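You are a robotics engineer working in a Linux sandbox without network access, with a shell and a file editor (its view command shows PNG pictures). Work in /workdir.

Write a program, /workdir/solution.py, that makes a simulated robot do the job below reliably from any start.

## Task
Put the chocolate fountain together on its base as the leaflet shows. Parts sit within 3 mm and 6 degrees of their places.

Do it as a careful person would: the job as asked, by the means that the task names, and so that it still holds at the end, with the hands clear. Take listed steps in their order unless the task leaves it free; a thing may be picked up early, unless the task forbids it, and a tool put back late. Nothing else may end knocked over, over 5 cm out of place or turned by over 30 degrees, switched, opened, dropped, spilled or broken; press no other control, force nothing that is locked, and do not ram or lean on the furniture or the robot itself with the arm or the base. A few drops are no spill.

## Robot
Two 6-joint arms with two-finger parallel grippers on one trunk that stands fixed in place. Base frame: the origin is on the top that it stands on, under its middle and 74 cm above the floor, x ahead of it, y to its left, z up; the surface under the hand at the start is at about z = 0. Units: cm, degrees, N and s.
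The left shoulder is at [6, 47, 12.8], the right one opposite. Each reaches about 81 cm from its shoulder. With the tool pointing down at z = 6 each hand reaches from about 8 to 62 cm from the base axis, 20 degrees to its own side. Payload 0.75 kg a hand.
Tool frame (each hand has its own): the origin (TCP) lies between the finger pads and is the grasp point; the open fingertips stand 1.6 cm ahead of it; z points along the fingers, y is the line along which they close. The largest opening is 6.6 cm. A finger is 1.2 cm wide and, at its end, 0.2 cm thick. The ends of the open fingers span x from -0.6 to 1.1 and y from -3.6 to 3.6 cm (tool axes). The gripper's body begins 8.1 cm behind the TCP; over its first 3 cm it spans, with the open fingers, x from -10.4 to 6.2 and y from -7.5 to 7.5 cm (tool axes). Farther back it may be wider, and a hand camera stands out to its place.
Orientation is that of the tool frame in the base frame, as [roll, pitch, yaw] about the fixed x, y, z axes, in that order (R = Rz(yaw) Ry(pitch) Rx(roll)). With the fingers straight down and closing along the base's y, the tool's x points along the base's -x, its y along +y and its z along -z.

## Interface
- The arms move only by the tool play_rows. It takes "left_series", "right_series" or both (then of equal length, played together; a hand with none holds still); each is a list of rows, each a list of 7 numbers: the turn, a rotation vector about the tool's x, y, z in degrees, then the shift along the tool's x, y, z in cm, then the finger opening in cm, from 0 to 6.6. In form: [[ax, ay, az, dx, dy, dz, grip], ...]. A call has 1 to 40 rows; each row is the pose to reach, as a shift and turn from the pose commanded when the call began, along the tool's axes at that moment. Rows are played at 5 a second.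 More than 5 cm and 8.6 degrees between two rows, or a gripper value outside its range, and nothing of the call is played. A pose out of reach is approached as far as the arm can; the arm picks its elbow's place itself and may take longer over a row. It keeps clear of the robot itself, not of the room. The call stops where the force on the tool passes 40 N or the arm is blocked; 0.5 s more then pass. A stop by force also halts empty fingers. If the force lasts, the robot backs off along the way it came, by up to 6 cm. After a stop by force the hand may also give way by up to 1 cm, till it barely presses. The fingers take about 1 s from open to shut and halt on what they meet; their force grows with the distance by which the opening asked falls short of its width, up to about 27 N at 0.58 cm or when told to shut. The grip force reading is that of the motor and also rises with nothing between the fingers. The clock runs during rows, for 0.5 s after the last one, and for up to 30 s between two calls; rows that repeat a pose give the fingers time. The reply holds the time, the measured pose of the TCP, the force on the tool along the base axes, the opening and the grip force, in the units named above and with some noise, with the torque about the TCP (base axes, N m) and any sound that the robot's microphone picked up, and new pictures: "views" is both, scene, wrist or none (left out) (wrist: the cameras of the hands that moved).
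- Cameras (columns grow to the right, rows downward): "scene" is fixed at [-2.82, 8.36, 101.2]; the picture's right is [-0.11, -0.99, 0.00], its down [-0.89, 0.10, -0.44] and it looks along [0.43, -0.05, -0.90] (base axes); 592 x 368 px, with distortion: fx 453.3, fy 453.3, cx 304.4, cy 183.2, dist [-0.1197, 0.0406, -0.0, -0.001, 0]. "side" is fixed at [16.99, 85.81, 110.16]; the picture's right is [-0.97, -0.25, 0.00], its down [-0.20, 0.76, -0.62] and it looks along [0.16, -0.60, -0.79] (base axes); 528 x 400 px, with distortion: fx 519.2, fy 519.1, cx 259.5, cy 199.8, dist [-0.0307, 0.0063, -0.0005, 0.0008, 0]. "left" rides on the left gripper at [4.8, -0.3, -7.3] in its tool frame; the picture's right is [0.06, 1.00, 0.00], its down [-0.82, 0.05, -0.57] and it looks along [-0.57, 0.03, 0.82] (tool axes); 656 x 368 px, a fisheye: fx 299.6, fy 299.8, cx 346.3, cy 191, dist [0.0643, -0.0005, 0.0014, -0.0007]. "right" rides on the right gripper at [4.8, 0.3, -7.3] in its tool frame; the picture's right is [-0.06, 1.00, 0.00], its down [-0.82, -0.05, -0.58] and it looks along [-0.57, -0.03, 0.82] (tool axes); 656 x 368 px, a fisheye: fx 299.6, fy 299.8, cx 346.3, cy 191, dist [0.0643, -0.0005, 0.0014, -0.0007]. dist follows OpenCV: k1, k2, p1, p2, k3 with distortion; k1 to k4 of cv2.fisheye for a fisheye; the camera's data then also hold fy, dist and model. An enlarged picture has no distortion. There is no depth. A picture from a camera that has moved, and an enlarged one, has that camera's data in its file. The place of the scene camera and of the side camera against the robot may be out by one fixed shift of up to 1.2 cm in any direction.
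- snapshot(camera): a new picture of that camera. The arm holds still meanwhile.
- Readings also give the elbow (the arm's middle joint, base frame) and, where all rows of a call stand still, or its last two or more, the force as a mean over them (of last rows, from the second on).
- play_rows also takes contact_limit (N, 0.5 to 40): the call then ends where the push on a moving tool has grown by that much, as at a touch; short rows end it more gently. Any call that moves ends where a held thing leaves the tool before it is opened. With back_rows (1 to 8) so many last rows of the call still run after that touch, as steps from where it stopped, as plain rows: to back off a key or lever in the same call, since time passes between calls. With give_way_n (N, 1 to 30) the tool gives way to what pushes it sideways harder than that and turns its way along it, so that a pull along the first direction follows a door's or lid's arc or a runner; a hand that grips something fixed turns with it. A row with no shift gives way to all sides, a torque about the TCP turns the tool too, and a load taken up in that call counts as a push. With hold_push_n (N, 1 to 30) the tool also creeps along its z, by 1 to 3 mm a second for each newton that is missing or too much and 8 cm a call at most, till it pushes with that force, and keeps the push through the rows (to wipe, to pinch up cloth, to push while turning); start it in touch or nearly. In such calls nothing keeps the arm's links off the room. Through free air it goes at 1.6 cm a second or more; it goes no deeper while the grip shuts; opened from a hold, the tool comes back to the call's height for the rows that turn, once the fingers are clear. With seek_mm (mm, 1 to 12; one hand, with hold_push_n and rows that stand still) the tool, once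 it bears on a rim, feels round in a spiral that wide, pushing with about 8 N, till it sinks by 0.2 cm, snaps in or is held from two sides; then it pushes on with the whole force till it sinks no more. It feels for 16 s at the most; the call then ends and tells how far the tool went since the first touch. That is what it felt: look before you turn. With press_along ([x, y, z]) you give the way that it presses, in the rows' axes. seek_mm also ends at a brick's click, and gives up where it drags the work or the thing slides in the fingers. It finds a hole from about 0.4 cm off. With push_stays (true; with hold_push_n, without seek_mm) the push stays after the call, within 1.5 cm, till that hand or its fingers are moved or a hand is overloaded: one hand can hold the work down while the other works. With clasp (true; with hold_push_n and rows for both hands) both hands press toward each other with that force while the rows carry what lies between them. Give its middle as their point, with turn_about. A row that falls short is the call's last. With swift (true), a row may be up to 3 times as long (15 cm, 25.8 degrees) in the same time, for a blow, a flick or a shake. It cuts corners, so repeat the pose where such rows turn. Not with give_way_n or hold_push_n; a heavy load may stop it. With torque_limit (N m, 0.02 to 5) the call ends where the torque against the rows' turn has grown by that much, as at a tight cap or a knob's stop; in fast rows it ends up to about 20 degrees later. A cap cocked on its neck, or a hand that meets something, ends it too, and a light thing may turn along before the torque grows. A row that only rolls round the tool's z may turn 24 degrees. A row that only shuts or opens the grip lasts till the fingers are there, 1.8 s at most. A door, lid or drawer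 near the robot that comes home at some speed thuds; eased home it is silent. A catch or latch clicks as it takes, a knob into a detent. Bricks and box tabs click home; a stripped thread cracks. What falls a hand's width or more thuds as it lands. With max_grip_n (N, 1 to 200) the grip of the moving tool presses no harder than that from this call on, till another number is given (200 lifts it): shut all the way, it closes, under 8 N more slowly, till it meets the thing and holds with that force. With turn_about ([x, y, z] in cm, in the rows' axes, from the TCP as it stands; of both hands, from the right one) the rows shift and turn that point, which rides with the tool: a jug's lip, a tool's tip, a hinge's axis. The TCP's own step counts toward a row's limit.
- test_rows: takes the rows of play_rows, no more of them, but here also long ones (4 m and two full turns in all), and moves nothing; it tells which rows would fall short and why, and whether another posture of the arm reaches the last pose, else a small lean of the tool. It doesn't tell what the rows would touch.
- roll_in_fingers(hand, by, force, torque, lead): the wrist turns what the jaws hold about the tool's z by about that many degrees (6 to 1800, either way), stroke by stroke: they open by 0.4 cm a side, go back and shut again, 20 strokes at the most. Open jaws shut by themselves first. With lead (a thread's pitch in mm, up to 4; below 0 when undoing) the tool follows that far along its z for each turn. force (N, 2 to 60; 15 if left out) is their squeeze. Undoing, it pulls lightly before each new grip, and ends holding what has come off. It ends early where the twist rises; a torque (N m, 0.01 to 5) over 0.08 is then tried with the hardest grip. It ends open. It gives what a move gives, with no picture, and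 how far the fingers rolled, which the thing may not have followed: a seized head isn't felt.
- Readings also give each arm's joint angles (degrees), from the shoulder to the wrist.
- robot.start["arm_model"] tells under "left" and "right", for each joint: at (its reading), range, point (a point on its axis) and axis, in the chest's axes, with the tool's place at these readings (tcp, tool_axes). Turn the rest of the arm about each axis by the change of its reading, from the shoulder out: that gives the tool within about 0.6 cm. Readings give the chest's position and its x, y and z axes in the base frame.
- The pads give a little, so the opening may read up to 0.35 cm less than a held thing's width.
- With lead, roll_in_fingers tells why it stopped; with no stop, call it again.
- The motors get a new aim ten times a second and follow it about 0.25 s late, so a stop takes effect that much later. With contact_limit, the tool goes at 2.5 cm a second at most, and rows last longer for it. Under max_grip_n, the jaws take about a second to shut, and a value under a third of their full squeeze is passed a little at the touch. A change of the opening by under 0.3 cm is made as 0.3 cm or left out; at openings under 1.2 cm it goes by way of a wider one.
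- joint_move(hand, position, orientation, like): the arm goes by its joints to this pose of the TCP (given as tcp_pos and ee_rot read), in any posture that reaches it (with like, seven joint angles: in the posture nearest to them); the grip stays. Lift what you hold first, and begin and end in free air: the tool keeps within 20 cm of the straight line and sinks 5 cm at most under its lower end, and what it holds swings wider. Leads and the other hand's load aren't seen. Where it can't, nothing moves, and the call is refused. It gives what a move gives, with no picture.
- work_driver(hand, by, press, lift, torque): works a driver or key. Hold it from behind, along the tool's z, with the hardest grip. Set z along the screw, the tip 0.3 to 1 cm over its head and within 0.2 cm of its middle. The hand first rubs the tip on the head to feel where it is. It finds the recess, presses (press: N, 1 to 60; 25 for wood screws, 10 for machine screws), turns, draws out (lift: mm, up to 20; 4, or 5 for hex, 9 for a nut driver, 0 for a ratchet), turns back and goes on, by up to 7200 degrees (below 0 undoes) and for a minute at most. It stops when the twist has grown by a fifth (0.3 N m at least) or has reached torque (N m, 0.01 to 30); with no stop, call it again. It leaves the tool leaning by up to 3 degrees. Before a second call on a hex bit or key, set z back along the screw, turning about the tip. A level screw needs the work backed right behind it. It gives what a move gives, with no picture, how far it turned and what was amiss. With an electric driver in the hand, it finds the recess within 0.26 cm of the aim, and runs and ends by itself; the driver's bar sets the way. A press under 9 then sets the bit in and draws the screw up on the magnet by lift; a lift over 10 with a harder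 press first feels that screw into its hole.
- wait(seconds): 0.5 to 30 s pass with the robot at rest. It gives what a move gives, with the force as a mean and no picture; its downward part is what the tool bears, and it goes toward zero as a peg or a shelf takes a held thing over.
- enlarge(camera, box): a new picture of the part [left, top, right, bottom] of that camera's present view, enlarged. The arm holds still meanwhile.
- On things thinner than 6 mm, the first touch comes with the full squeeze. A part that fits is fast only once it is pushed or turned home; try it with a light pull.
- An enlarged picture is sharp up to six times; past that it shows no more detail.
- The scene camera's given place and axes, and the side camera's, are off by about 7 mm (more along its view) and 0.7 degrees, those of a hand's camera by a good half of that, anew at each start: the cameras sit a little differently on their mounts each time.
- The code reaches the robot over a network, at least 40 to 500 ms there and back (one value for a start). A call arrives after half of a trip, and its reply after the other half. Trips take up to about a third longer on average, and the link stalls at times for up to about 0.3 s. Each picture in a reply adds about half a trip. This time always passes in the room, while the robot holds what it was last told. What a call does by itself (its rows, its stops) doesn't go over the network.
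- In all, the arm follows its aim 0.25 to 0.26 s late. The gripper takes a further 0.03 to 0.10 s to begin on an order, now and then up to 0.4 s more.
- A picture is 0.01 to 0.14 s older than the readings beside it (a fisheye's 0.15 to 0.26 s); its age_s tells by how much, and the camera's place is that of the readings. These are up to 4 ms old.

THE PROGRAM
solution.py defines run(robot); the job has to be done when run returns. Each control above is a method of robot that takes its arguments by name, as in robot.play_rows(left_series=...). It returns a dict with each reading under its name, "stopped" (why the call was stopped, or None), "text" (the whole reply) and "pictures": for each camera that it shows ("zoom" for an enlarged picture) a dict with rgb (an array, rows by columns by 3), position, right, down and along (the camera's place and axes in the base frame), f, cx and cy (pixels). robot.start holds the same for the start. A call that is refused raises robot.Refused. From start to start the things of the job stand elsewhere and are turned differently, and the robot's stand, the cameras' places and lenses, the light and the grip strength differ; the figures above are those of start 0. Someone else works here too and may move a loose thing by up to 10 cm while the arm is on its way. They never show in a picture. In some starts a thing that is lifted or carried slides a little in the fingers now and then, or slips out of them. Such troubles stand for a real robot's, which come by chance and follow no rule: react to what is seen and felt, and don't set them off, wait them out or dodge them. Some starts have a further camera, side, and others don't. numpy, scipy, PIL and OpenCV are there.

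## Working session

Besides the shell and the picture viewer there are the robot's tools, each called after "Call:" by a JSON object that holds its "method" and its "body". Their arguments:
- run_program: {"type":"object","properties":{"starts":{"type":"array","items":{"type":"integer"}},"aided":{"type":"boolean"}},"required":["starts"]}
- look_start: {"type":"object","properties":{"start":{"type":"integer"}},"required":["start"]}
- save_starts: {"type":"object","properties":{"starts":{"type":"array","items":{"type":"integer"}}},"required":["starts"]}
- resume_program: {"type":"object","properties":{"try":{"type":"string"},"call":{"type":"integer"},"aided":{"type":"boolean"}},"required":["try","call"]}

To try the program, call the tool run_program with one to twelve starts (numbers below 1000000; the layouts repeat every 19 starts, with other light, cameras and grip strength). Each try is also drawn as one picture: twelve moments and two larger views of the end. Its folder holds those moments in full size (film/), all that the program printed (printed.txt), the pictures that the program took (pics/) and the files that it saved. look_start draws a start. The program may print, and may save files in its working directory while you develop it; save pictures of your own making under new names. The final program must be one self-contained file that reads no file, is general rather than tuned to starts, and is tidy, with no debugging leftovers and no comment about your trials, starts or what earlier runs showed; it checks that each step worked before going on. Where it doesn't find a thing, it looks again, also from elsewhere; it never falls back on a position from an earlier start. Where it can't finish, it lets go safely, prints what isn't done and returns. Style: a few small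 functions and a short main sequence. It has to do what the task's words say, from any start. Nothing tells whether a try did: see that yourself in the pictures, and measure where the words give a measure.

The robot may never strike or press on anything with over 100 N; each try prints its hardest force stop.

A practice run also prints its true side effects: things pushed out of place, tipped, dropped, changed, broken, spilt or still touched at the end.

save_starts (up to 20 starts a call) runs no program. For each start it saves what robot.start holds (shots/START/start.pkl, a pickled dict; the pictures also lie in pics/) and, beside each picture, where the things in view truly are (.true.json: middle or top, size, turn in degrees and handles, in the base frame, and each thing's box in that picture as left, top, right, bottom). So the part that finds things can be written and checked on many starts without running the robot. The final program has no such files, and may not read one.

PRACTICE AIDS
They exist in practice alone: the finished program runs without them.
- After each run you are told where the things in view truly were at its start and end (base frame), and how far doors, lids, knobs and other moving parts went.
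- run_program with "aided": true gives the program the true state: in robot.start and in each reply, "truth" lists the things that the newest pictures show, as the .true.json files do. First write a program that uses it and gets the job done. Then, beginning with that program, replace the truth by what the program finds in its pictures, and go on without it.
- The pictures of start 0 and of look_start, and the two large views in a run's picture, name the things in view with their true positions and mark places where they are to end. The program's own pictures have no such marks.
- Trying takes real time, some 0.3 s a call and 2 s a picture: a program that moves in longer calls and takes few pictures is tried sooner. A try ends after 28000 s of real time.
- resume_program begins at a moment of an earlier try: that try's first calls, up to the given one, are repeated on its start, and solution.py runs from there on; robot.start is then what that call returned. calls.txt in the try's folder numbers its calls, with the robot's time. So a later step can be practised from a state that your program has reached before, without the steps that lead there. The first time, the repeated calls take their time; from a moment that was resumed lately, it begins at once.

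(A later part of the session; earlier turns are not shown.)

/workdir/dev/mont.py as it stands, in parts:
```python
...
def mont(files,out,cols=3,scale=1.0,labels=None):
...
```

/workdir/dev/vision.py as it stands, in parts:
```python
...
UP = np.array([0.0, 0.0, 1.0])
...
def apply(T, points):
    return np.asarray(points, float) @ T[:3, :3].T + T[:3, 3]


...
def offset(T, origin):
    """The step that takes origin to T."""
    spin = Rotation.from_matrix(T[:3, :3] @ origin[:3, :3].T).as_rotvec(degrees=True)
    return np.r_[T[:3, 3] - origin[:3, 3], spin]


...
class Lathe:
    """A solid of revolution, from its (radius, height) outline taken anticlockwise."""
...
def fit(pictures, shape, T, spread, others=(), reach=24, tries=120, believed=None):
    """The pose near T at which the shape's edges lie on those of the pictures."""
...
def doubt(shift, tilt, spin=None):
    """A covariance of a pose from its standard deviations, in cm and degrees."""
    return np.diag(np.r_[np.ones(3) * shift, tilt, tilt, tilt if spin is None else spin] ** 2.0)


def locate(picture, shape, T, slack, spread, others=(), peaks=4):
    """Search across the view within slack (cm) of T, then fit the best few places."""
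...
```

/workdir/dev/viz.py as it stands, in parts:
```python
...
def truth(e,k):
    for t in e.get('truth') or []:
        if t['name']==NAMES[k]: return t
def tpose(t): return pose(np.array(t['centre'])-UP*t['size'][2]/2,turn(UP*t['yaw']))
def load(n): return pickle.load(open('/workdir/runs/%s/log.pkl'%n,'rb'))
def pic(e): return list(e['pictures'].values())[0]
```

```bash
cd /workdir; cat dev/base.py; cat dev/vision.py
```

```text
import numpy as np, cv2, pickle
from scipy.spatial.transform import Rotation as Rot
UP=np.array([0,0,1.])
SH={'left':np.array([6,47,12.8]),'right':np.array([6,-47,12.8])}
def pose(R,p):
    T=np.eye(4); T[:3,:3]=R; T[:3,3]=p; return T
def unit(v): return np.asarray(v,float)/np.linalg.norm(v)
def tool(p,az,tilt):
    """tool pointing down, leaned by tilt towards azimuth az; camera behind/below"""
    R=Rot.from_euler('z',az,degrees=True).as_matrix()@Rot.from_euler('y',-tilt,degrees=True).as_matrix()@np.diag([-1.,1,-1])
    return pose(R,p)
def radial(hand,p): return np.degrees(np.arctan2(p[1]-SH[hand][1],p[0]-SH[hand][0]))
def project(c,P):
    P=np.asarray(P,float)-c['position']
    x,y,z=P@c['right'],P@c['down'],P@c['along']
    x=x/z;y=y/z
    m=c.get('model')
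    if m=='fisheye':
        r=np.hypot(x,y)+1e-12;t=np.arctan(r);k=c['dist']
        s=t*(1+k[0]*t**2+k[1]*t**4+k[2]*t**6+k[3]*t**8)/r; x=x*s;y=y*s
    elif m=='radial':
        k=c['dist'];r2=x*x+y*y;s=1+k[0]*r2+k[1]*r2**2+k[4]*r2**3
        x,y=x*s+2*k[2]*x*y+k[3]*(r2+2*x*x),y*s+k[2]*(r2+2*y*y)+2*k[3]*x*y
    return np.stack([c['f']*x+c['cx'],c.get('fy',c['f'])*y+c['cy']],-1)
class Rob:
    def __init__(s,robot):
        s.r=robot; s.last=dict(robot.start); s.cams=dict(robot.start['pictures']); s.grip={'left':6.6,'right':6.6}; s.log=[]; s.truth={}
        s.note(robot.start,'start')
    def note(s,r,tag):
        for k,v in r.items():
            if k!='pictures': s.last[k]=v
        for t in r.get('truth') or []: s.truth[t['name']]=t
        for k,v in (r.get('pictures') or {}).items():
            if k!='zoom': s.cams[k]=v
        e={k:v for k,v in s.last.items() if k not in('pictures','arm_model')}; e['tag']=tag; e['pictures']=r.get('pictures'); s.log.append(e)
        return r
    def T(s,h): return pose(Rot.from_euler('xyz',s.last[h+'_ee_rot'],degrees=True).as_matrix(),s.last[h+'_tcp_pos'])
    def rows(s,h,T,step=3.0,turn=6.0,n=None):
        D=np.linalg.inv(s.T(h))@T; w=Rot.from_matrix(D[:3,:3]).as_rotvec(degrees=True); d=D[:3,3]
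        n=n or int(np.ceil(max(np.linalg.norm(d)/step,np.linalg.norm(w)/turn,1)*1.3))
        u=np.arange(1,n+1)/n; u=0.5*u+0.5*(3*u*u-2*u**3)
        return [[*map(float,w*k),*map(float,d*k),s.grip[h]] for k in u]
    def move(s,h,T,tag='move',step=3.0,turn=6.0,**kw):
        return s.note(s.r.play_rows(**{h+'_series':s.rows(h,T,step,turn)},**kw),tag)
    def both(s,TL,TR):
        n=max(len(s.rows('left',TL)),len(s.rows('right',TR)))
        return s.note(s.r.play_rows(left_series=s.rows('left',TL,n=n),right_series=s.rows('right',TR,n=n)),'both')
    def err(s,h,T):
        C=s.T(h); return T[:3,3]-C[:3,3], Rot.from_matrix(T[:3,:3]@C[:3,:3].T).as_rotvec(degrees=True)
    def go(s,h,T,n=3,tol=0.08,say=False,**kw):
        for i in range(n):
            r=s.move(h,T,**kw); d,w=s.err(h,T)
            if say: print(h,i,d.round(2),w.round(2),r['stopped'])
            if np.linalg.norm(d)<tol and np.linalg.norm(w)<0.5: break
        return r
    def fingers(s,h,g,**kw):
        s.grip[h]=g
        return s.note(s.r.play_rows(**{h+'_series':[[0,0,0,0,0,0,g]]*2},**kw),'grip')
    def snap(s,cam,tag='snap'): return s.note(s.r.snapshot(camera=cam),tag)['pictures'][cam]
    def cam(s,name):
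        c=dict(s.cams[name])
        if name in SH:
            c0=s.r.start['pictures'][name]; st=s.r.start
            T0=pose(Rot.from_euler('xyz',st[name+'_ee_rot'],degrees=True).as_matrix(),st[name+'_tcp_pos'])
            D=s.T(name)@np.linalg.inv(T0)
            c['position']=D[:3,:3]@c0['position']+D[:3,3]
            for k in('right','down','along'): c[k]=D[:3,:3]@c0[k]
        return c
    def zoom(s,cam,pts,tag='zoom',pad=3):
        c=s.cam(cam); uv=project(c,pts); h,w=c['rgb'].shape[:2]
        b=[max(uv[:,0].min()-pad,0),max(uv[:,1].min()-pad,0),min(uv[:,0].max()+pad,w),min(uv[:,1].max()+pad,h)]
        if b[2]-b[0]<8 or b[3]-b[1]<8: return None
        r=s.note(s.r.enlarge(camera=cam,box=[int(round(v)) for v in b]),tag); s.log[-1]['cam']=cam; s.log[-1]['box']=b
        return r['pictures']['zoom']
    def save(s): pickle.dump(s.log,open('log.pkl','wb'))
def cyl(c,r,z0,z1):
    a=np.linspace(0,2*np.pi,16,endpoint=False)
    return np.array([[c[0]+r*np.cos(t),c[1]+r*np.sin(t),z] for t in a for z in(z0,z1)])
def park(h):
    sg=1 if h=='left' else -1
    return tool([24,sg*62,26],sg*40,0)
NAMES={'base':'chocolate fountain base','auger':'fountain auger','tube':'fountain tube','large':'large fountain tier','medium':'medium fountain tier','small':'small fountain tier','guide':'auger guide','crown':'fountain crown'}
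import cv2
import numpy as np
from scipy.ndimage import gaussian_filter1d
from scipy.spatial.transform import Rotation

UP = np.array([0.0, 0.0, 1.0])


# ---------------------------------------------------------------- geometry

def unit(v):
    return v / (np.linalg.norm(v, axis=-1, keepdims=True) + 1e-12)


def pose(place, axes=np.eye(3)):
    T = np.eye(4)
    T[:3, :3], T[:3, 3] = axes, place
    return T


def turn(vector):
    """The matrix of a rotation vector in degrees."""
    return Rotation.from_rotvec(vector, degrees=True).as_matrix()


def apply(T, points):
    return np.asarray(points, float) @ T[:3, :3].T + T[:3, 3]


def nudged(T, step):
    """T shifted by step[:3] and turned about its own origin by step[3:], in base axes."""
    return pose(T[:3, 3] + step[:3], turn(step[3:]) @ T[:3, :3])


def offset(T, origin):
    """The step that takes origin to T."""
    spin = Rotation.from_matrix(T[:3, :3] @ origin[:3, :3].T).as_rotvec(degrees=True)
    return np.r_[T[:3, 3] - origin[:3, 3], spin]


def project(camera, points):
    ray = np.asarray(points, float) - camera["position"]
    depth = np.maximum(ray @ camera["along"], 1e-3)
    x, y = ray @ camera["right"] / depth, ray @ camera["down"] / depth
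    r, k = np.hypot(x, y) + 1e-12, camera.get("dist")
    if camera.get("model") == "fisheye":
        t = np.arctan(r)
        scale = t * np.polyval([*k[::-1], 1], t * t) / r
        x, y = x * scale, y * scale
    elif camera.get("model") == "radial":
        scale = np.polyval([k[4], k[1], k[0], 1], np.minimum(r * r, 1))
        x, y = (x * scale + 2 * k[2] * x * y + k[3] * (r * r + 2 * x * x),
                y * scale + 2 * k[3] * x * y + k[2] * (r * r + 2 * y * y))
    return np.stack([camera["f"] * x + camera["cx"], camera.get("fy", camera["f"]) * y + camera["cy"]], -1)


# ---------------------------------------------------------------- shapes

def polyline(corners, step):
    """Points along a chain of corners, and the way that it runs at each."""
    corners = np.asarray(corners, float)
    run = np.r_[0, np.cumsum(np.linalg.norm(np.diff(corners, axis=0), axis=1))]
    at = np.arange(step / 2, run[-1], step)
    leg = np.searchsorted(run, at) - 1
    way = unit(corners[leg + 1] - corners[leg])
    return np.c_[corners[leg] + way * (at - run[leg])[:, None], way]


class Lathe:
    """A solid of revolution, from its (radius, height) outline taken anticlockwise."""
    CELL = 0.02

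    def __init__(self, outline, smooth=()):
        self.outline, self.smooth = np.array(outline, float), smooth
        self.radius, self.height = self.outline.max(0)
        self.mask = np.zeros((int(self.height / self.CELL) + 4, int(self.radius / self.CELL) + 4), np.uint8)
        cv2.fillPoly(self.mask, [np.round(self.outline / self.CELL).astype(np.int32)], 1)
        self.mask = cv2.erode(self.mask, np.ones((3, 3), np.uint8))
        self.mask[0] = 0

    def contains(self, p):
        row = np.clip(p[..., 2] / self.CELL + 0.5, 0, self.mask.shape[0] - 1).astype(int)
        column = np.minimum(np.hypot(p[..., 0], p[..., 1]) / self.CELL + 0.5, self.mask.shape[1] - 1).astype(int)
        return self.mask[row, column] > 0

    def edges(self, eye, step):
        """Creases and silhouettes as seen from eye: rows of a point and a tangent."""
        ends = np.roll(self.outline, -1, 0)
        normals = unit(ends - self.outline)[:, ::-1] * [1, -1]
        reach, bearing = np.hypot(*eye[:2]), np.arctan2(eye[1], eye[0])
        found = []; self.tags = []
        for i, ((r, z), (r2, z2)) in enumerate(zip(self.outline, ends)):
            a = np.arange(0, 2 * np.pi * r, step) / max(r, 1e-6)
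            facing = [nr * (reach * np.cos(a - bearing) - r) + nz * (eye[2] - z) > 0 for nr, nz in normals[[i - 1, i]]]
            a = a[facing[0] ^ facing[1] if i in self.smooth else facing[0] | facing[1]]
            found.append(np.c_[r * np.cos(a), r * np.sin(a), z + 0 * a, -np.sin(a), np.cos(a), 0 * a]); self.tags += [(i,i)]*len(a)
            nr, nz = normals[i]
            cosine = (nr * r - nz * (eye[2] - z)) / (nr * reach + 1e-9)
            if nr > 0 and abs(cosine) < 1:
                for b in bearing + np.arccos(cosine) * np.array([-1, 1]):
                    found.append(polyline([[q * np.cos(b), q * np.sin(b), h] for q, h in ((r, z), (r2, z2))], step)); self.tags += [(i,(i+1)%len(ends))]*len(found[-1])
        return np.vstack(found)


def hidden(points, eye, things):
    """Which points one of the things, each a shape and its pose, hides from the eye."""
    out = np.zeros(len(points), bool)
    for shape, T in things:
        back = np.linalg.inv(T)
        start = apply(back, points)
        way = unit(apply(back, eye) - start)
        size = np.hypot(shape.radius, shape.height / 2)
        nearest = np.sum((UP * shape.height / 2 - start) * way, 1)
        run = np.maximum(nearest - size, 0.07)[:, None] + np.arange(0, 2 * size, 0.07)
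        out |= shape.contains(start[:, None] + run[..., None] * way[:, None]).any(1)
    return out


# ---------------------------------------------------------------- edges in pictures

def gradients(picture):
    """The picture's colour gradients along columns and rows, in units of its noise."""
    if "gradients" not in picture:
        image = cv2.GaussianBlur(np.sqrt(picture["rgb"].astype(np.float32) + 12), (0, 0), 0.9)
        gx, gy = cv2.Sobel(image, -1, 1, 0), cv2.Sobel(image, -1, 0, 1)
        noise = max(np.percentile(np.sqrt((gx * gx + gy * gy).sum(2)), 35), 0.15)
        picture["gradients"] = gx / noise, gy / noise
    return picture["gradients"]


def strength(gx, gy, nx, ny):
    """How clearly an edge runs across the direction (nx, ny)."""
    across = np.linalg.norm(gx * nx + gy * ny, axis=-1)
    return np.maximum(across - np.linalg.norm(gx * ny - gy * nx, axis=-1), 0)


def visible_edges(picture, shape, T, others=(), spacing=7, margin=3):
    """The shape's edges in view: pixel, normal, and how both follow a step of the pose."""
    eye = picture["position"]
    step = spacing * np.linalg.norm(apply(T, UP * shape.height / 2) - eye) / picture["f"]
    edges = shape.edges(apply(np.linalg.inv(T), eye), step)
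    points = apply(T, edges[:, :3])
    pixels = project(picture, points)
    keep = np.flatnonzero(((pixels > margin) & (pixels < np.array(picture["rgb"].shape[1::-1]) - margin)).all(1))
    keep = keep[~hidden(points[keep], eye, [(shape, T), *others])]
    visible_edges.keep = keep; visible_edges.local = edges[keep, :3]
    points, pixels = points[keep], pixels[keep]
    flow = np.stack([project(picture, points + 0.01 * e) - pixels for e in np.eye(3)], -1) / 0.01
    normals = unit(np.einsum("nij,nj->ni", flow, edges[keep, 3:] @ T[:3, :3].T))[:, ::-1] * [1, -1]
    shift = np.einsum("ni,nij->nj", normals, flow)
    return pixels, normals, flow, np.c_[shift, np.radians(np.cross(points - T[:3, 3], shift))]


def crossings(picture, pixels, normals, reach):
    """The edges met along each normal, per pixel of the way: how sure, and just where."""
    way = np.arange(-reach, reach + 1)
    line = pixels[:, None] + way[:, None] * normals[:, None]
    side = (normals[:, ::-1] * [1, -1])[:, None]
    maps = [(line + k * side).astype(np.float32) for k in (-2, 0, 2)]
    gx, gy = (sum(cv2.remap(g, m, None, cv2.INTER_LINEAR) for m in maps) / 3 for g in gradients(picture))
    g = strength(gx, gy, normals[:, None, :1], normals[:, None, 1:])
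    before, after = np.roll(g, 1, 1), np.roll(g, -1, 1)
    sure = np.where((g > before) & (g >= after), g * g / (g * g + 9), 0)
    sure[:, [0, -1]] = 0
    return sure, way + np.clip(0.5 * (after - before) / (2 * g - before - after + 1e-9), -0.5, 0.5)


def align(sure, where, jacobian, prior, centre, starts, blurs):
    """Pull each start (a step of the pose) onto the edges; the best step, its information and score."""
    rows, reach, steps = np.arange(len(sure)), sure.shape[1] // 2, starts
    products = (jacobian[:, :, None] * jacobian[:, None]).reshape(len(sure), -1)
    for blur in blurs:
        mass, moment = (gaussian_filter1d(a, blur, axis=1, mode="constant") * 2.5 * blur for a in (sure, sure * where))
        aim, weight = moment / (mass + 1e-9), mass / (mass + 0.3) / (blur * blur * 4)
        for _ in range(5):
            at = np.clip(np.rint(steps @ jacobian.T), -reach, reach).astype(int) + reach
            w = weight[rows, at]
            information = (w @ products).reshape(-1, 6, 6)
            steps = np.linalg.solve(information + prior, ((w * aim[rows, at]) @ jacobian + prior @ centre)[..., None])[..., 0]
        hits = np.minimum(mass[rows, at], 1)
        scores = hits.sum(1) - 0.5 * np.einsum("ki,ij,kj->k", steps - centre, prior, steps - centre)
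        best = np.argsort(-scores)[:max(len(steps) // 2, 1)]
        steps, information, hits = steps[best], information[best], hits[best]
    return steps[0], information[0], hits[0]


class Fit:
    def __init__(self, T, information=np.zeros((6, 6)), score=0.0, count=0):
        self.T, self.information, self.score, self.count = T, information, score, count


def fit(pictures, shape, T, spread, others=(), reach=24, tries=120, believed=None):
    """The pose near T at which the shape's edges lie on those of the pictures."""
    prior, believed = np.linalg.inv(spread), T if believed is None else believed
    chance = np.random.default_rng(0)
    for blurs in ((reach / 6, reach / 12, 1.2), (2, 1.2), (1, 0.8)):
        views = [(p, *visible_edges(p, shape, T, others)) for p in pictures]
        views = [(*crossings(p, px, n, reach), J) for p, px, n, _, J in views if len(px)]
        if sum(len(v[0]) for v in views) < 20:
            return Fit(T)
        sure, where, jacobian = (np.vstack(a) for a in zip(*views))
        cloud = np.linalg.inv(prior + jacobian.T @ jacobian / len(sure) / (0.25 * reach) ** 2)
        starts = np.r_[np.zeros((1, 6)), chance.multivariate_normal(np.zeros(6), cloud, tries, method="eigh")]
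        step, information, hits = align(sure, where, jacobian, prior, offset(believed, T), starts, blurs)
        T, reach, tries = nudged(T, step), max(reach // 2, 6), tries // 3
    return Fit(T, information, hits.mean(), len(hits))


def scan(picture, shape, T, shifts, grid, others=()):
    """How well the shape's edges match the picture at each shift of T; grid is the shifts' spacing."""
    size = grid * picture["f"] / np.linalg.norm(T[:3, 3] - picture["position"])
    slack = int(round(size))
    if ("bins", slack) not in picture:
        maps = []
        for a in np.arange(12) * np.pi / 12:
            g = strength(*gradients(picture), np.float32(np.cos(a)), np.float32(np.sin(a)))
            g = cv2.dilate(g * g / (g * g + 9), np.ones((slack // 2 * 2 + 1,) * 2, np.uint8))
            maps.append(np.pad(g - cv2.blur(g, (6 * slack + 9,) * 2), 1))
        picture["bins", slack] = np.array(maps)
    maps = picture["bins", slack]
    pixels, normals, flow, _ = visible_edges(picture, shape, T, others, max(1.5 * size, 4), -60)
    if len(pixels) < 10:
        return np.zeros(len(shifts))
    some = slice(None, None, len(pixels) // 200 + 1)
    bins = np.rint(np.arctan2(normals[some, 1], normals[some, 0]) * 12 / np.pi).astype(int) % 12
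    at = np.rint(pixels[some, :, None] + flow[some] @ shifts.T).astype(np.int32) + 1
    return maps[bins[:, None], np.clip(at[:, 1], 0, maps.shape[1] - 1), np.clip(at[:, 0], 0, maps.shape[2] - 1)].mean(0)


def doubt(shift, tilt, spin=None):
    """A covariance of a pose from its standard deviations, in cm and degrees."""
    return np.diag(np.r_[np.ones(3) * shift, tilt, tilt, tilt if spin is None else spin] ** 2.0)


def locate(picture, shape, T, slack, spread, others=(), peaks=4):
    """Search across the view within slack (cm) of T, then fit the best few places."""
    way = unit(T[:3, 3] - picture["position"])
    across = unit(np.cross(way, picture["down"]))
    grid = max(slack / 22, 2 * np.linalg.norm(T[:3, 3] - picture["position"]) / picture["f"])
    u, v = (a.ravel() for a in np.meshgrid(*[np.arange(-slack, slack + grid, grid)] * 2))
    shifts = u[:, None] * across + v[:, None] * np.cross(way, across)
    scores, fits = scan(picture, shape, T, shifts, grid, others), []
    for _ in range(peaks):
        shift = shifts[np.argmax(scores)]
        scores[np.linalg.norm(shifts - shift, axis=1) < 5 * grid] = -1
        fits.append(fit([picture], shape, pose(T[:3, 3] + shift, T[:3, :3]), spread, others, believed=T))
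    return max(fits, key=lambda f: f.score * np.sqrt(f.count))
```

```bash
cd /workdir; cat dev/e4.py; cat dev/viz.py; cat dev/shapes0.py; cat dev/mont.py; cat dev/show.py; cat dev/lay.py
```

```text
def shift(T,d): T=T.copy(); T[:3,3]+=d; return T
def viewpose(target,az,tilt,dist,off=15):
    T=tool([0,0,0],az,tilt); a=np.radians(off)
    ray=T[:3,:3]@np.array([-np.sin(a),0,np.cos(a)]); c=np.array(target)-dist*ray
    T[:3,3]=c-T[:3,:3]@np.array([4.8,0,-7.3]); return T
def world_rows(R,h,ds):
    A=R.T(h)[:3,:3]; return R.note(R.r.play_rows(**{h+'_series':[[0,0,0,*map(float,A.T@d),R.grip[h]] for d in ds]}),'step')
def run(robot):
    R=Rob(robot); rng=np.random.default_rng(1)
    try:
        R.both(tool([26,28,30],-40,20),tool([26,-26,30],45,20)); R.snap('scene')
        b=np.array(R.truth[NAMES['base']]['centre']); b[2]=7
        for h in('left','right'):
            a0=radial(h,b)
            for da,tilt,dist in ((0,10,30),(-40,10,32),(40,10,32),(30,25,36),(0,25,36),(-30,25,36),(0,0,27),(-25,40,44),(25,40,44),(0,10,30)):
                T=viewpose(b,a0+da,tilt,dist); T[2,3]=max(T[2,3],21)
                R.move(h,T); R.snap(h,'wide'); R.zoom(h,cyl(b,10,6,9),'base_all')
                if tilt in(10,25) and da<=0: R.zoom(h,cyl(b,3.8,6,7.5),'base_collar')
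            for g in (3.0,0.0,6.6): R.fingers(h,g); R.snap(h,'fingers')
            T=tool([b[0]-4,b[1]+(5 if h=='left' else -5),27],a0,30 if h=='left' else 45); R.move(h,T)
            rad=np.array([np.cos(np.radians(a0)),np.sin(np.radians(a0)),0]); lat=np.cross(UP,rad); B=np.array([rad,lat,UP])
            for name,d in (('rad',rad),('lat',lat),('up',UP)):
                p0=R.T(h)[:3,3]; out=[]
                for sg in [1]*6+[-1]*8:
                    world_rows(R,h,[d*0.15*sg]); out.append((R.T(h)[:3,3]-p0)@d)
                print(h,name,np.round(out,2))
            for mode in ('plain','dither'):
                out=[]
                for i in range(8):
                    d=rng.normal(0,0.2,3); p0=R.T(h)[:3,3]
                    if mode=='plain': world_rows(R,h,[d])
                    else: world_rows(R,h,[d+(lat+UP+rad*0.7)*a for a in (0.8,0.8,-0.6,-0.6,0.45,0.45,-0.3,-0.3,0.2,0.2,-0.1,-0.1,0)])
                    out.append(B@(R.T(h)[:3,3]-p0-d))
                print(h,mode,'rms',np.sqrt(np.mean(np.square(out[1:]),0)).round(3))
            R.move(h,tool([26,28,30],-40,20) if h=='left' else tool([26,-26,30],45,20))
    finally: R.save()
from vision import *
from mont import mont
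import pickle
NAMES={'base':'chocolate fountain base','auger':'fountain auger','tube':'fountain tube','large':'large fountain tier','medium':'medium fountain tier','small':'small fountain tier','guide':'auger guide','crown':'fountain crown'}
def draw(pic,things,crop=None,size=None,others=(),spacing=7):
    im=pic['rgb'][...,::-1].copy(); s=1; o=np.zeros(2); P=[]
    for sh,T in things:
        P.append(visible_edges(pic,sh,T,[t for t in things if t[0] is not sh]+list(others),spacing)[0])
    P=np.vstack(P) if P else np.zeros((0,2))
    if crop is not None and len(P):
        c=(P.min(0)+P.max(0))/2; r=(P.max(0)-P.min(0)).max()/2+crop; s=size/(2*r); o=c-r
        im=cv2.warpAffine(im,np.array([[s,0,-o[0]*s],[0,s,-o[1]*s]]),(size,size),flags=cv2.INTER_CUBIC)
    for p in np.clip((P-o)*s,-9,9999): cv2.circle(im,(int(round(p[0]*8)),int(round(p[1]*8))),7,(0,0,255),-1,cv2.LINE_AA,3)
    return im
def truth(e,k):
    for t in e.get('truth') or []:
        if t['name']==NAMES[k]: return t
def tpose(t): return pose(np.array(t['centre'])-UP*t['size'][2]/2,turn(UP*t['yaw']))
def load(n): return pickle.load(open('/workdir/runs/%s/log.pkl'%n,'rb'))
def pic(e): return list(e['pictures'].values())[0]
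from vision import *
def tier(R,ro,ri):
    return Lathe([(R-0.1,0),(R,0),(R-0.3,0.7),((R+ro)/2+0.15,1.45),(ro,1.9),(ro,3.1),(ri,3.1),(ri,1.7),(ro+0.01,1.7),((R+ro)/2,1.33),(R-0.45,0.62)],smooth=(2,3,9,10))
SHAPES={
'large':tier(6.4,2.43,2.14),'medium':tier(5.2,2.19,1.92),'small':tier(4.0,1.96,1.69),
'tube':Lathe([(1.45,0),(2.22,0),(2.3,0.1),(2.3,5.8),(2.05,5.8),(2.05,9.0),(1.81,9.0),(1.81,12.2),(1.57,12.2),(1.57,14.92),(1.49,15),(1.32,15),(1.32,0.15)]),
'crown':Lathe([(1.73,0),(1.97,0),(1.97,1.5),(2.9,2.6),(2.9,3.5),(2.68,3.5),(2.68,2.56),(1.64,1.42),(1.64,0.08)]),
'guide':Lathe([(0.5,0),(1.1,0),(1.25,0.15),(1.25,0.7),(1.58,0.7),(1.58,1.72),(1.51,1.8),(0.35,1.8),(0.35,0.14)]),
'base':Lathe([(0,0),(6.9,0),(6.9,3.0),(6.6,4.4),(7.6,5.6),(8.8,7.7),(8.32,7.7),(7.2,5.9),(5.5,4.9),(2.65,4.8),(2.65,6.3),(2.48,6.3),(2.36,6.18),(2.36,4.8),(0,4.8)],smooth=(2,4,7,8)),
}
import sys,cv2,numpy as np
def mont(files,out,cols=3,scale=1.0,labels=None):
    ims=[cv2.imread(f) if isinstance(f,str) else f for f in files]
    ims=[cv2.resize(i,None,fx=scale,fy=scale,interpolation=cv2.INTER_CUBIC) for i in ims]
    h=max(i.shape[0] for i in ims); w=max(i.shape[1] for i in ims)
    rows=(len(ims)+cols-1)//cols
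    M=np.zeros((rows*h,cols*w,3),np.uint8)
    for k,i in enumerate(ims):
        r,c=divmod(k,cols); M[r*h:r*h+i.shape[0],c*w:c*w+i.shape[1]]=i
        lab=labels[k] if labels else (files[k][-28:] if isinstance(files[k],str) else str(k))
        cv2.putText(M,lab,(c*w+3,r*h+13),0,0.45,(0,255,255),1)
    cv2.imwrite(out,M)
if __name__=='__main__':
    mont(sys.argv[4:],sys.argv[1],int(sys.argv[2]),float(sys.argv[3]))
import pickle,sys
def tr(e,n):
    for t in e.get('truth') or []:
        if n in t['name']: return t['centre'],t['tilt']
def rows(L,a,b,h,n):
    for i in range(a,b):
        e=L[i]; print(i,e['tag'],e['clock'],e[h+'_tcp_pos'],e[h+'_ee_rot'],e[h+'_finger_gap'],[round(x) for x in e[h+'_wrist_force']],[round(x) for x in e[h+'_joint angles']],tr(e,n),(e['stopped'] or '')[:30])
import json,glob,pickle
for s in range(19):
    th={}
    for f in glob.glob(f'shots/{s}/pics/*.true.json'):
        for t in json.load(open(f))['things']: th[t['name']]=t
    st=pickle.load(open(f'shots/{s}/start.pkl','rb'))
    print('== ',s, st['left_tcp_pos'], st['right_tcp_pos'], st['chest position'], list(st['pictures']), st['pictures']['scene']['position'])
    for n,t in th.items():
        if 'size' in t and 'waffle' not in n: print('   ',n.ljust(26),t['centre'],t['size'],t['yaw'],t['tilt'],t['foot_top_z'])
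    print('   others',[n for n,t in th.items() if 'size' not in t or 'waffle' in n])
```

View /workdir/start0/pics/000_side.png

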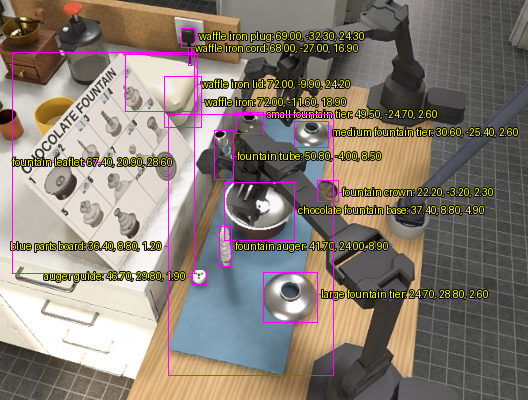

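```bash
cd /workdir; cat runs/006_start12/printed.txt | tail -20; python3 - <<'E'
import sys; sys.path.insert(0,'dev')
from viz import *
L=load('006_start12')
for i,e in enumerate(L):
    if e['pictures']: print(i,e['tag'],{k:(v['rgb'].shape,round(v['f'])) for k,v in e['pictures'].items()})
print(L[0].keys()); print(truth(L[2],'base'))
E
```

```text
left rad [-0.04 -0.04  0.02  0.17  0.22  0.38  0.4   0.4   0.4   0.4   0.27  0.12
 -0.05 -0.13]
left lat [ 0.09  0.38  0.41  0.54  0.71  0.81  0.83  0.76  0.59  0.49  0.33  0.15
 -0.02 -0.17]
left up [0.01 0.01 0.17 0.31 0.49 0.65 0.67 0.68 0.68 0.47 0.49 0.26 0.13 0.  ]
left plain rms [0.106 0.104 0.066]
left dither rms [0.062 0.083 0.092]
right rad [-0.01  0.    0.06  0.13  0.22  0.45  0.46  0.42  0.33  0.25  0.12 -0.08
 -0.16 -0.33]
right lat [ 0.    0.13  0.25  0.39  0.52  0.68  0.69  0.68  0.51  0.48  0.24  0.16
 -0.02 -0.17]
right up [ 0.02  0.01  0.26  0.59  0.82  0.98  1.09  1.15  0.82  0.59  0.46  0.17
 -0.04 -0.1 ]
right plain rms [0.126 0.144 0.203]
right dither rms [0.045 0.093 0.131]
0 start {'scene': ((368, 592, 3), 378), 'right': ((368, 656, 3), 300), 'left': ((368, 656, 3), 300), 'side': ((400, 528, 3), 434)}
2 snap {'scene': ((368, 592, 3), 378)}
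4 wide {'left': ((368, 656, 3), 300)}
5 base_all {'zoom': ((656, 656, 3), 776)}
6 base_collar {'zoom': ((656, 656, 3), 2122)}
8 wide {'left': ((368, 656, 3), 300)}
9 base_all {'zoom': ((656, 656, 3), 817)}
10 base_collar {'zoom': ((656, 656, 3), 2221)}
12 wide {'left': ((368, 656, 3), 300)}
13 base_all {'zoom': ((656, 656, 3), 817)}
15 wide {'left': ((368, 656, 3), 300)}
16 base_all {'zoom': ((656, 656, 3), 924)}
18 wide {'left': ((368, 656, 3), 300)}
19 base_all {'zoom': ((656, 656, 3), 933)}
20 base_collar {'zoom': ((656, 656, 3), 2447)}
22 wide {'left': ((368, 656, 3), 300)}
23 base_all {'zoom': ((656, 656, 3), 928)}
24 base_collar {'zoom': ((656, 656, 3), 2447)}
26 wide {'left': ((368, 656, 3), 300)}
27 base_all {'zoom': ((656, 656, 3), 689)}
29 wide {'left': ((368, 656, 3), 300)}
30 base_all {'zoom': ((656, 656, 3), 1178)}
32 wide {'left': ((368, 656, 3), 300)}
33 base_all {'zoom': ((656, 656, 3), 1210)}
35 wide {'left': ((368, 656, 3), 300)}
36 base_all {'zoom': ((656, 656, 3), 776)}
37 base_collar {'zoom': ((656, 656, 3), 2128)}
39 fingers {'left': ((368, 656, 3), 300)}
41 fingers {'left': ((368, 656, 3), 300)}
43 fingers {'left': ((368, 656, 3), 300)}
105 wide {'right': ((368, 656, 3), 300)}
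106 base_all {'zoom': ((656, 656, 3), 940)}
107 base_collar {'zoom': ((656, 656, 3), 2447)}
109 wide {'right': ((368, 656, 3), 300)}
110 base_all {'zoom': ((656, 656, 3), 935)}
111 base_collar {'zoom': ((656, 656, 3), 2447)}
113 wide {'right': ((368, 656, 3), 300)}
114 base_all {'zoom': ((656, 656, 3), 929)}
116 wide {'right': ((368, 656, 3), 300)}
117 base_all {'zoom': ((656, 656, 3), 944)}
119 wide {'right': ((368, 656, 3), 300)}
120 base_all {'zoom': ((656, 656, 3), 910)}
121 base_collar {'zoom': ((656, 656, 3), 2447)}
123 wide {'right': ((368, 656, 3), 300)}
124 base_all {'zoom': ((656, 656, 3), 938)}
125 base_collar {'zoom': ((656, 656, 3), 2447)}
127 wide {'right': ((368, 656, 3), 300)}
128 base_all {'zoom': ((656, 656, 3), 917)}
130 wide {'right': ((368, 656, 3), 300)}
131 base_all {'zoom': ((656, 656, 3), 1179)}
133 wide {'right': ((368, 656, 3), 300)}
134 base_all {'zoom': ((656, 656, 3), 1206)}
136 wide {'right': ((368, 656, 3), 300)}
137 base_all {'zoom': ((656, 656, 3), 856)}
138 base_collar {'zoom': ((656, 656, 3), 2403)}
140 fingers {'right': ((368, 656, 3), 300)}
142 fingers {'right': ((368, 656, 3), 300)}
144 fingers {'right': ((368, 656, 3), 300)}
dict_keys(['stopped', 'text', 'clock', 'left_tcp_pos', 'left_ee_rot', 'left_wrist_force', 'left_ft_torque', 'left_finger_gap', 'left_finger_force', 'left_joint angles', 'left_elbow', 'right_tcp_pos', 'right_ee_rot', 'right_wrist_force', 'right_ft_torque', 'right_finger_gap', 'right_finger_force', 'right_joint angles', 'right_elbow', 'chest position', 'chest axes', 'truth', 'tag', 'pictures'])
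{'name': 'chocolate fountain base', 'centre': [35.3, 14.2, 4.9], 'size': [17.6, 17.6, 7.7], 'yaw': -87.0, 'tilt': 0, 'foot_top_z': [1.0, 8.7]}
```

```bash
cd /workdir; python3 - <<'E'
import sys; sys.path.insert(0,'dev')
from viz import *
L=load('006_start12')
ims=[pic(L[i])['rgb'][...,::-1] for i in (5,6,20,27,33,121)]
mont(ims,'view/c2_a.png',3,0.7,labels=list('abcdef'))
ims=[pic(L[i])['rgb'][...,::-1] for i in (39,41,43,144)]
mont(ims,'view/c2_b.png',2,1.0,labels=list('abcdef'))
E
```

```text
(no output)
```

View /workdir/view/c2_a.png

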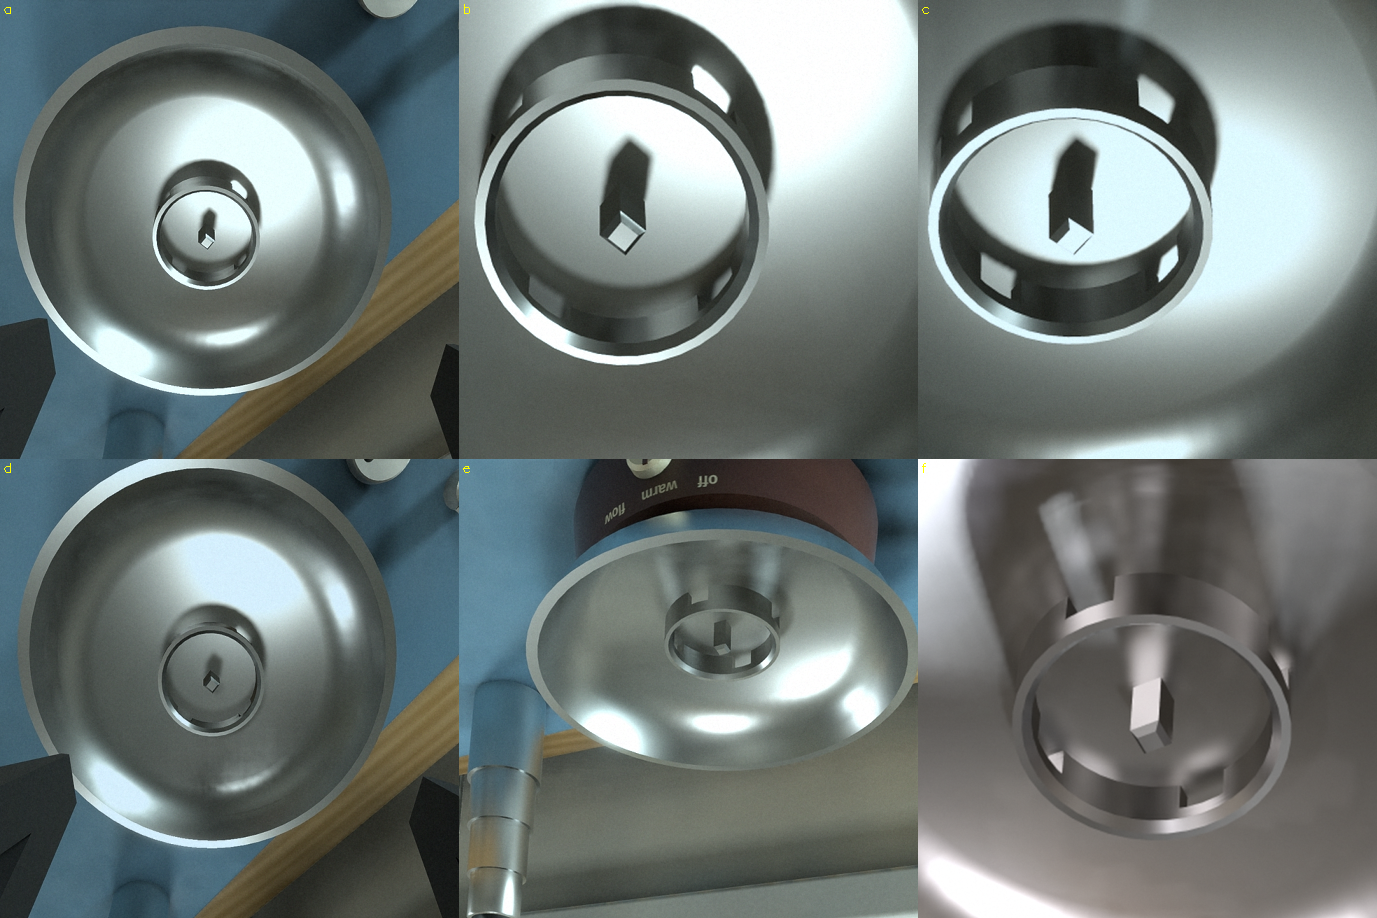

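View /workdir/view/c2_b.png

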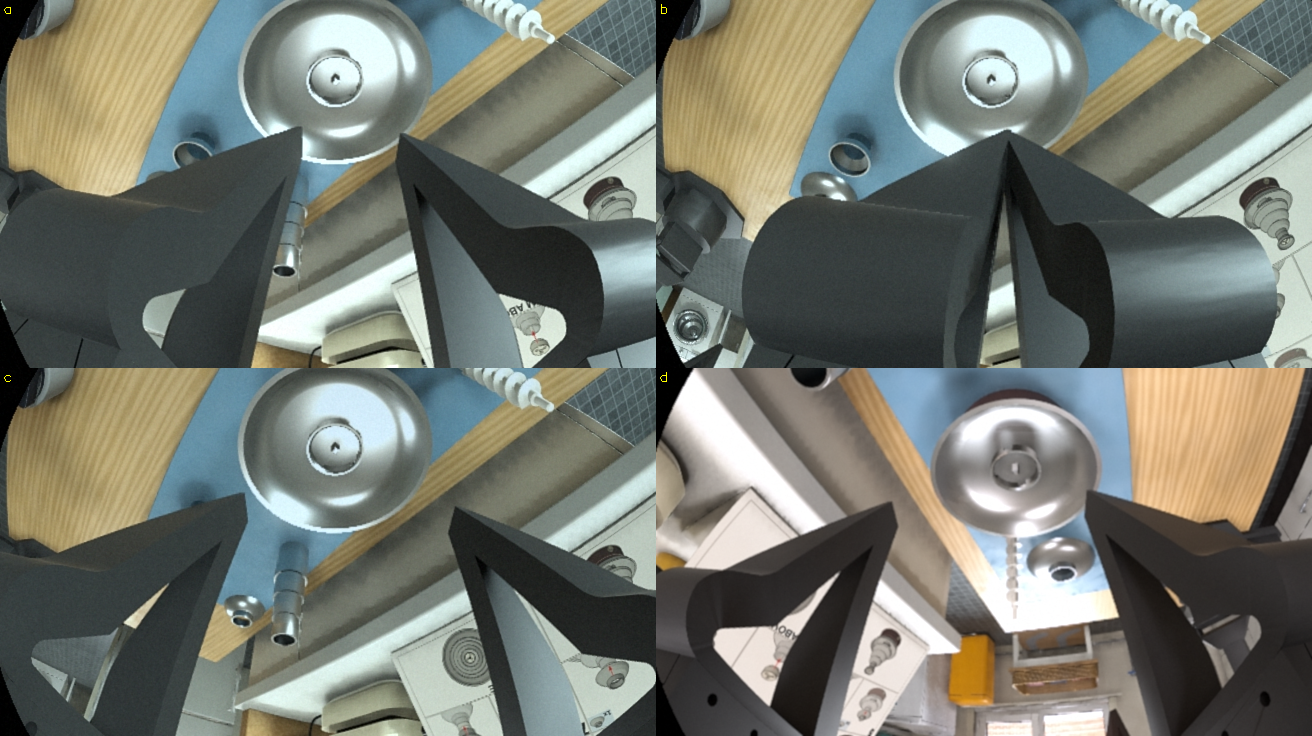

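```bash
cd /workdir; cat dev/g2.py; cat > dev/a1.py <<'E'
import sys; sys.path.insert(0,'dev')
from viz import *
np.set_printoptions(precision=2,suppress=True,linewidth=200)
B=Lathe([(0,0),(6.98,0),(6.98,3.0),(6.6,4.4),(7.6,5.6),(8.8,7.7),(8.3,7.7),(7.2,5.9),(5.5,4.9),(2.68,4.9),(2.68,6.3),(2.49,6.3),(2.35,6.16),(2.35,4.9),(0,4.9)],smooth=(2,3,4,7,8))
out={}
for run in ('006_start12','006_start17'):
    L=load(run); t=truth(L[2],'base'); T0=tpose(t); print(run,t)
    for i,e in enumerate(L):
        if e['tag']=='base_all':
            p=pic(e); h=e['cam']
            f=locate(p,B,T0,5,doubt(2.5,4,0.01))
            f=fit([p],B,f.T,doubt(3,10,0.01),reach=8)
            out[run,i]=f.T
            # camera-frame error
            A=np.array([p['right'],p['down'],p['along']])
            c=apply(f.T,UP*6.3); c0=apply(T0,UP*6.3)
            print(i,h,np.array(e[h+'_joint angles']).round(0),'d',c-c0,'tilt',offset(f.T,T0)[3:5],'cam',A@(c-c0),'%.2f'%f.score)
pickle.dump(out,open('/tmp/a1.pkl','wb'))
E
python3 dev/a1.py
```

```text
from viz import *; from shapes0 import *
import sys
V=pickle.load(open('/tmp/V.pkl','rb'))
def bundle(k,sh,views,rounds=((4,.15),(3,.1),(2,.1),(2,.1),(1.5,.05),(1.2,.05),(1,.05),(1,.05))):
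    O=sh.outline.copy(); ur=sorted(set(O[:,0])); uz=sorted(set(O[:,1]))
    ir=np.array([ur.index(x) for x in O[:,0]]); iz=np.array([uz.index(x) for x in O[:,1]])+len(ur)
    x=np.r_[ur,uz]; fixed=[len(ur)-1,len(ur),len(x)-1]+([0] if ur[0]==0 else []); Ts=[v[1] for v in views]
    for blur,sg in rounds:
        sh=Lathe(np.c_[x[ir],x[iz]],sh.smooth); D=[]
        for (p,_,_),T in zip(views,Ts):
            px,n,flow,J=visible_edges(p,sh,T,spacing=5); tags=np.array(sh.tags)[visible_edges.keep]; loc=visible_edges.local
            s=J[:,:3]@T[:3,:3]; dr=(s[:,:2]*unit(loc[:,:2])).sum(1); dz=s[:,2]
            a,b=sh.outline[tags[:,0]],sh.outline[tags[:,1]]; q=np.c_[np.hypot(loc[:,0],loc[:,1]),loc[:,2]]
            t=np.linalg.norm(q-a,axis=1)/(np.linalg.norm(b-a,axis=1)+1e-6); t[tags[:,0]==tags[:,1]]=0
            G=np.zeros((len(px),len(x))); r=np.arange(len(px))
            for col,w in((0,1-t),(1,t)): np.add.at(G,(r,ir[tags[:,col]]),w*dr); np.add.at(G,(r,iz[tags[:,col]]),w*dz)
            sure,where=crossings(p,px,n,16) if len(px) else (np.zeros((0,33)),)*2; D.append((J,G,sure,where))
        nv=len(D); N=len(x)+6*nv; d=np.zeros(N)
        for it in range(8):
            H=np.diag(np.r_[np.ones(len(x))/sg**2,np.tile([1,1,1,.1,.1,.1],nv)]); g=np.zeros(N); H[fixed,fixed]=1e9
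            for j,(J,G,sure,where) in enumerate(D):
                idx=np.r_[np.arange(len(x)),len(x)+6*j+np.arange(6)]; A=np.c_[G,J]; cur=A@d[idx]
                K=sure*np.exp(-0.5*((where-cur[:,None])/blur)**2); m=K.sum(1); aim=(K*where).sum(1)/(m+1e-9); w=m/(m+.3)/blur**2/4
                H[np.ix_(idx,idx)]+=A.T@(A*w[:,None]); g[idx]+=A.T@(w*aim)
            d=np.linalg.solve(H,g)
        x=x+d[:len(x)]; Ts=[nudged(T,d[len(x)+6*j:][:6]) for j,T in enumerate(Ts)]
    sh=Lathe(np.c_[x[ir],x[iz]],sh.smooth); sd=np.sqrt(np.diag(np.linalg.inv(H)))
    print(k,' '.join('(%.3f%s,%.3f%s)'%(x[a],'?'*int(sd[a]>.02),x[b],'?'*int(sd[b]>.02)) for a,b in zip(ir,iz)))
    fs=[fit([v[0]],sh,T,doubt(1,3)) for v,T in zip(views,Ts)]; print('   ',[float(round(f.score,2)) for f in fs])
    return sh,fs
ims=[]
for k in sys.argv[2:] or SHAPES:
    views=[v for v in V[k] if v[2]>0.36]
    sh,fs=bundle(k,SHAPES[k],views)
    pick={'base':[2,3,6,7,0,1],'guide':[1,3,6]}.get(k,[])
    for j in pick:
        if j<len(views): ims.append(draw(views[j][0],[(sh,fs[j].T)],15,400,spacing=10))
mont(ims,'../view/%s.png'%sys.argv[1],3,1)
006_start12 {'name': 'chocolate fountain base', 'centre': [35.3, 14.2, 4.9], 'size': [17.6, 17.6, 7.7], 'yaw': -87.0, 'tilt': 0, 'foot_top_z': [1.0, 8.7]}
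5 left [48. -4.  0. 86.  0. 88. -0.] d [-1.45 -0.32  0.66] tilt [-2.57  2.94] cam [-1.26 -0.11 -1.03] 0.70
9 left [ 37.   2.   0.  74.   8.  97. -50.] d [-0.98 -1.36 -0.36] tilt [-3.23  2.47] cam [-1.09  0.63  1.16] 0.41
13 left [59.  2.  0. 76. -8. 96. 49.] d [-2.18 -0.18  0.15] tilt [-2.01  3.11] cam [-0.38 -1.42 -1.62] 0.72
16 left [ 76. -17.   0.  97. -21.  87.  57.] d [-2.45  0.71 -0.76] tilt [-1.23  3.18] cam [ 0.07 -1.94 -1.82] 0.67
19 left [ 47. -30.   0. 108.   1.  76.  -1.] d [-1.93 -0.19  0.54] tilt [-2.84  3.13] cam [-1.52 -0.17 -1.3 ] 0.65
23 left [ 20. -19.   0. 100.  21.  85. -57.] d [-0.55 -0.6   1.78] tilt [-3.53  1.86] cam [-0.73  1.75 -0.49] 0.65
27 left [ 48.  12.   0.  68.  -0. 100.  -1.] d [-1.25 -0.18  0.75] tilt [-2.33  2.66] cam [-1.01 -0.19 -1.05] 0.75
30 left [-18. -33.   0. 115.  41.  96. -87.] d [ 0.83 -0.48  3.12] tilt [-4.25 -0.36] cam [ 0.5   3.23 -0.08] 0.59
33 left [116. -33.   0. 116. -40.  97.  87.] d [-2.38  2.43 -2.07] tilt [0.98 3.3 ] cam [ 1.48 -2.75 -2.47] 0.54
36 left [48. -4.  0. 85.  0. 88.  0.] d [-1.54 -0.24  0.62] tilt [-2.45  3.02] cam [-1.26 -0.24 -1.07] 0.71
106 right [ 63.  40.   0.  18.  -1. 111.   2.] d [0.51 0.13 0.59] tilt [2.36 1.84] cam [-0.35  0.69 -0.12] 0.58
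110 right [ 63.  43.   0.  12.  -1. 113.   3.] d [ 0.06 -0.27 -0.71] tilt [0.86 2.74] cam [-0.2  -0.65  0.35] 0.60
114 right [ 63.  43.   0.  13.  -1. 113.   2.] d [0.43 0.08 0.46] tilt [2.15 1.99] cam [-0.31  0.55 -0.09] 0.59
117 right [ 50.  33.   0.  30.  17.  98. -39.] d [0.14 0.5  0.74] tilt [1.6  3.32] cam [-0.13  0.89  0.07] 0.65
120 right [64. 20.  0. 54.  0. 82. -1.] d [0.04 0.15 0.43] tilt [2.88 3.04] cam [ 0.05  0.45 -0.09] 0.63
124 right [ 79.  33.   0.  30. -18.  98.  39.] d [-0.71 -0.11 -0.12] tilt [3.16 2.54] cam [ 0.27 -0.44 -0.51] 0.62
128 right [ 78.  41.   0.  15. -16. 105.  34.] d [-0.6   0.05  0.02] tilt [3.14 2.39] cam [ 0.37 -0.23 -0.41] 0.63
131 right [ 93.   0.   0.  86. -33.  71.  58.] d [-0.61 -0.71 -0.58] tilt [3.5  3.55] cam [-0.21 -0.8  -0.73] 0.52
134 right [ 35.  -2.   0.  88.  34.  71. -59.] d [0.79 0.45 1.38] tilt [2.16 4.3 ] cam [-0.7   1.5   0.14] 0.57
137 right [ 59.  40.   0.  19.   6. 103. -11.] d [0.43 0.57 1.3 ] tilt [2.85 2.11] cam [-0.13  1.47 -0.21] 0.63
006_start17 {'name': 'chocolate fountain base', 'centre': [34.2, 4.5, 4.9], 'size': [17.6, 17.6, 7.7], 'yaw': 14.0, 'tilt': 0, 'foot_top_z': [1.0, 8.7]}
5 left [56. 10.  0. 68.  0. 92.  0.] d [0.56 1.16 0.26] tilt [ 2.78 -0.92] cam [ 1.14 -0.22 -0.6 ] 0.72
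9 left [ 47.  18.   0.  53.   8. 102. -47.] d [0.06 1.37 0.12] tilt [ 2.52 -0.4 ] cam [-0.02 -0.88 -1.06] 0.73
13 left [ 66.  17.   0.  54.  -8. 102.  47.] d [1.09 1.34 0.7 ] tilt [ 2.84 -1.2 ] cam [1.55 1.03 0.03] 0.76
16 left [ 78.  -5.   0.  86. -19.  84.  52.] d [1.35 1.23 0.94] tilt [ 3.04 -2.09] cam [1.65 1.22 0.17] 0.64
19 left [ 56. -17.   0.  98.   0.  74.  -0.] d [ 0.43  1.39 -0.12] tilt [ 3.03 -1.41] cam [ 1.17 -0.5  -0.71] 0.64
23 left [ 34.  -7.   0.  88.  20.  83. -52.] d [-0.55  1.47 -0.49] tilt [ 2.64 -0.55] cam [-0.36 -1.19 -1.08] 0.61
27 left [ 56.  32.   0.  36.   0. 111.  -1.] d [0.64 0.98 0.48] tilt [ 2.36 -0.55] cam [ 1.1  -0.06 -0.63] 0.76
30 left [  6. -26.   0. 111.  38.  84. -75.] d [-1.93  1.13 -0.9 ] tilt [ 2.31 -0.24] cam [-1.62 -1.33 -1.19] 0.60
33 left [108. -26.   0. 112. -39.  85.  76.] d [1.79 0.82 1.95] tilt [ 2.06 -3.23] cam [1.53 2.22 0.63] 0.57
36 left [56. 11.  0. 67.  0. 93.  0.] d [0.61 1.18 0.28] tilt [ 2.74 -0.93] cam [ 1.19 -0.19 -0.61] 0.72
106 right [ 61.  33.   0.  31.  -0. 105.   0.] d [0.32 0.43 0.33] tilt [-0.   -2.57] cam [-0.04  0.61  0.15] 0.69
110 right [ 64.  41.   0.  16.  -3. 114.  16.] d [0.16 0.6  0.4 ] tilt [ 0.16 -2.35] cam [0.33 0.66 0.1 ] 0.67
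114 right [ 61.  41.   0.  17.   0. 113.  -2.] d [0.25 0.46 0.29] tilt [ 0.04 -2.4 ] cam [0.02 0.58 0.17] 0.71
117 right [ 43.   9.   0.  69.  18.  86. -47.] d [ 0.72 -0.4  -0.28] tilt [-0.86 -3.07] cam [-0.74 -0.41 -0.2 ] 0.58
120 right [62. -2.  0. 82. -0. 75.  0.] d [0.36 0.22 0.55] tilt [-0.33 -3.1 ] cam [-0.18  0.67  0.05] 0.59
124 right [ 79.   7.   0.  70. -18.  85.  47.] d [-0.05  1.16  1.02] tilt [ 0.4  -2.76] cam [ 1.08  1.11 -0.04] 0.54
128 right [ 66.  42.   0.  15.  -4. 114.  13.] d [0.13 0.66 0.43] tilt [ 0.22 -2.36] cam [0.34 0.71 0.09] 0.66
131 right [ 99. -15.   0. 102. -36.  75.  66.] d [-0.91  1.78  1.54] tilt [ 0.67 -2.43] cam [ 2.03  1.48 -0.14] 0.51
134 right [ 22. -16.   0. 103.  37.  76. -67.] d [ 0.47 -1.23 -1.25] tilt [-1.97 -2.74] cam [-0.67 -1.47 -0.82] 0.48
137 right [ 61.  34.   0.  29.   0. 107.  -0.] d [0.33 0.43 0.35] tilt [ 0.01 -2.58] cam [-0.05  0.63  0.14] 0.70
```

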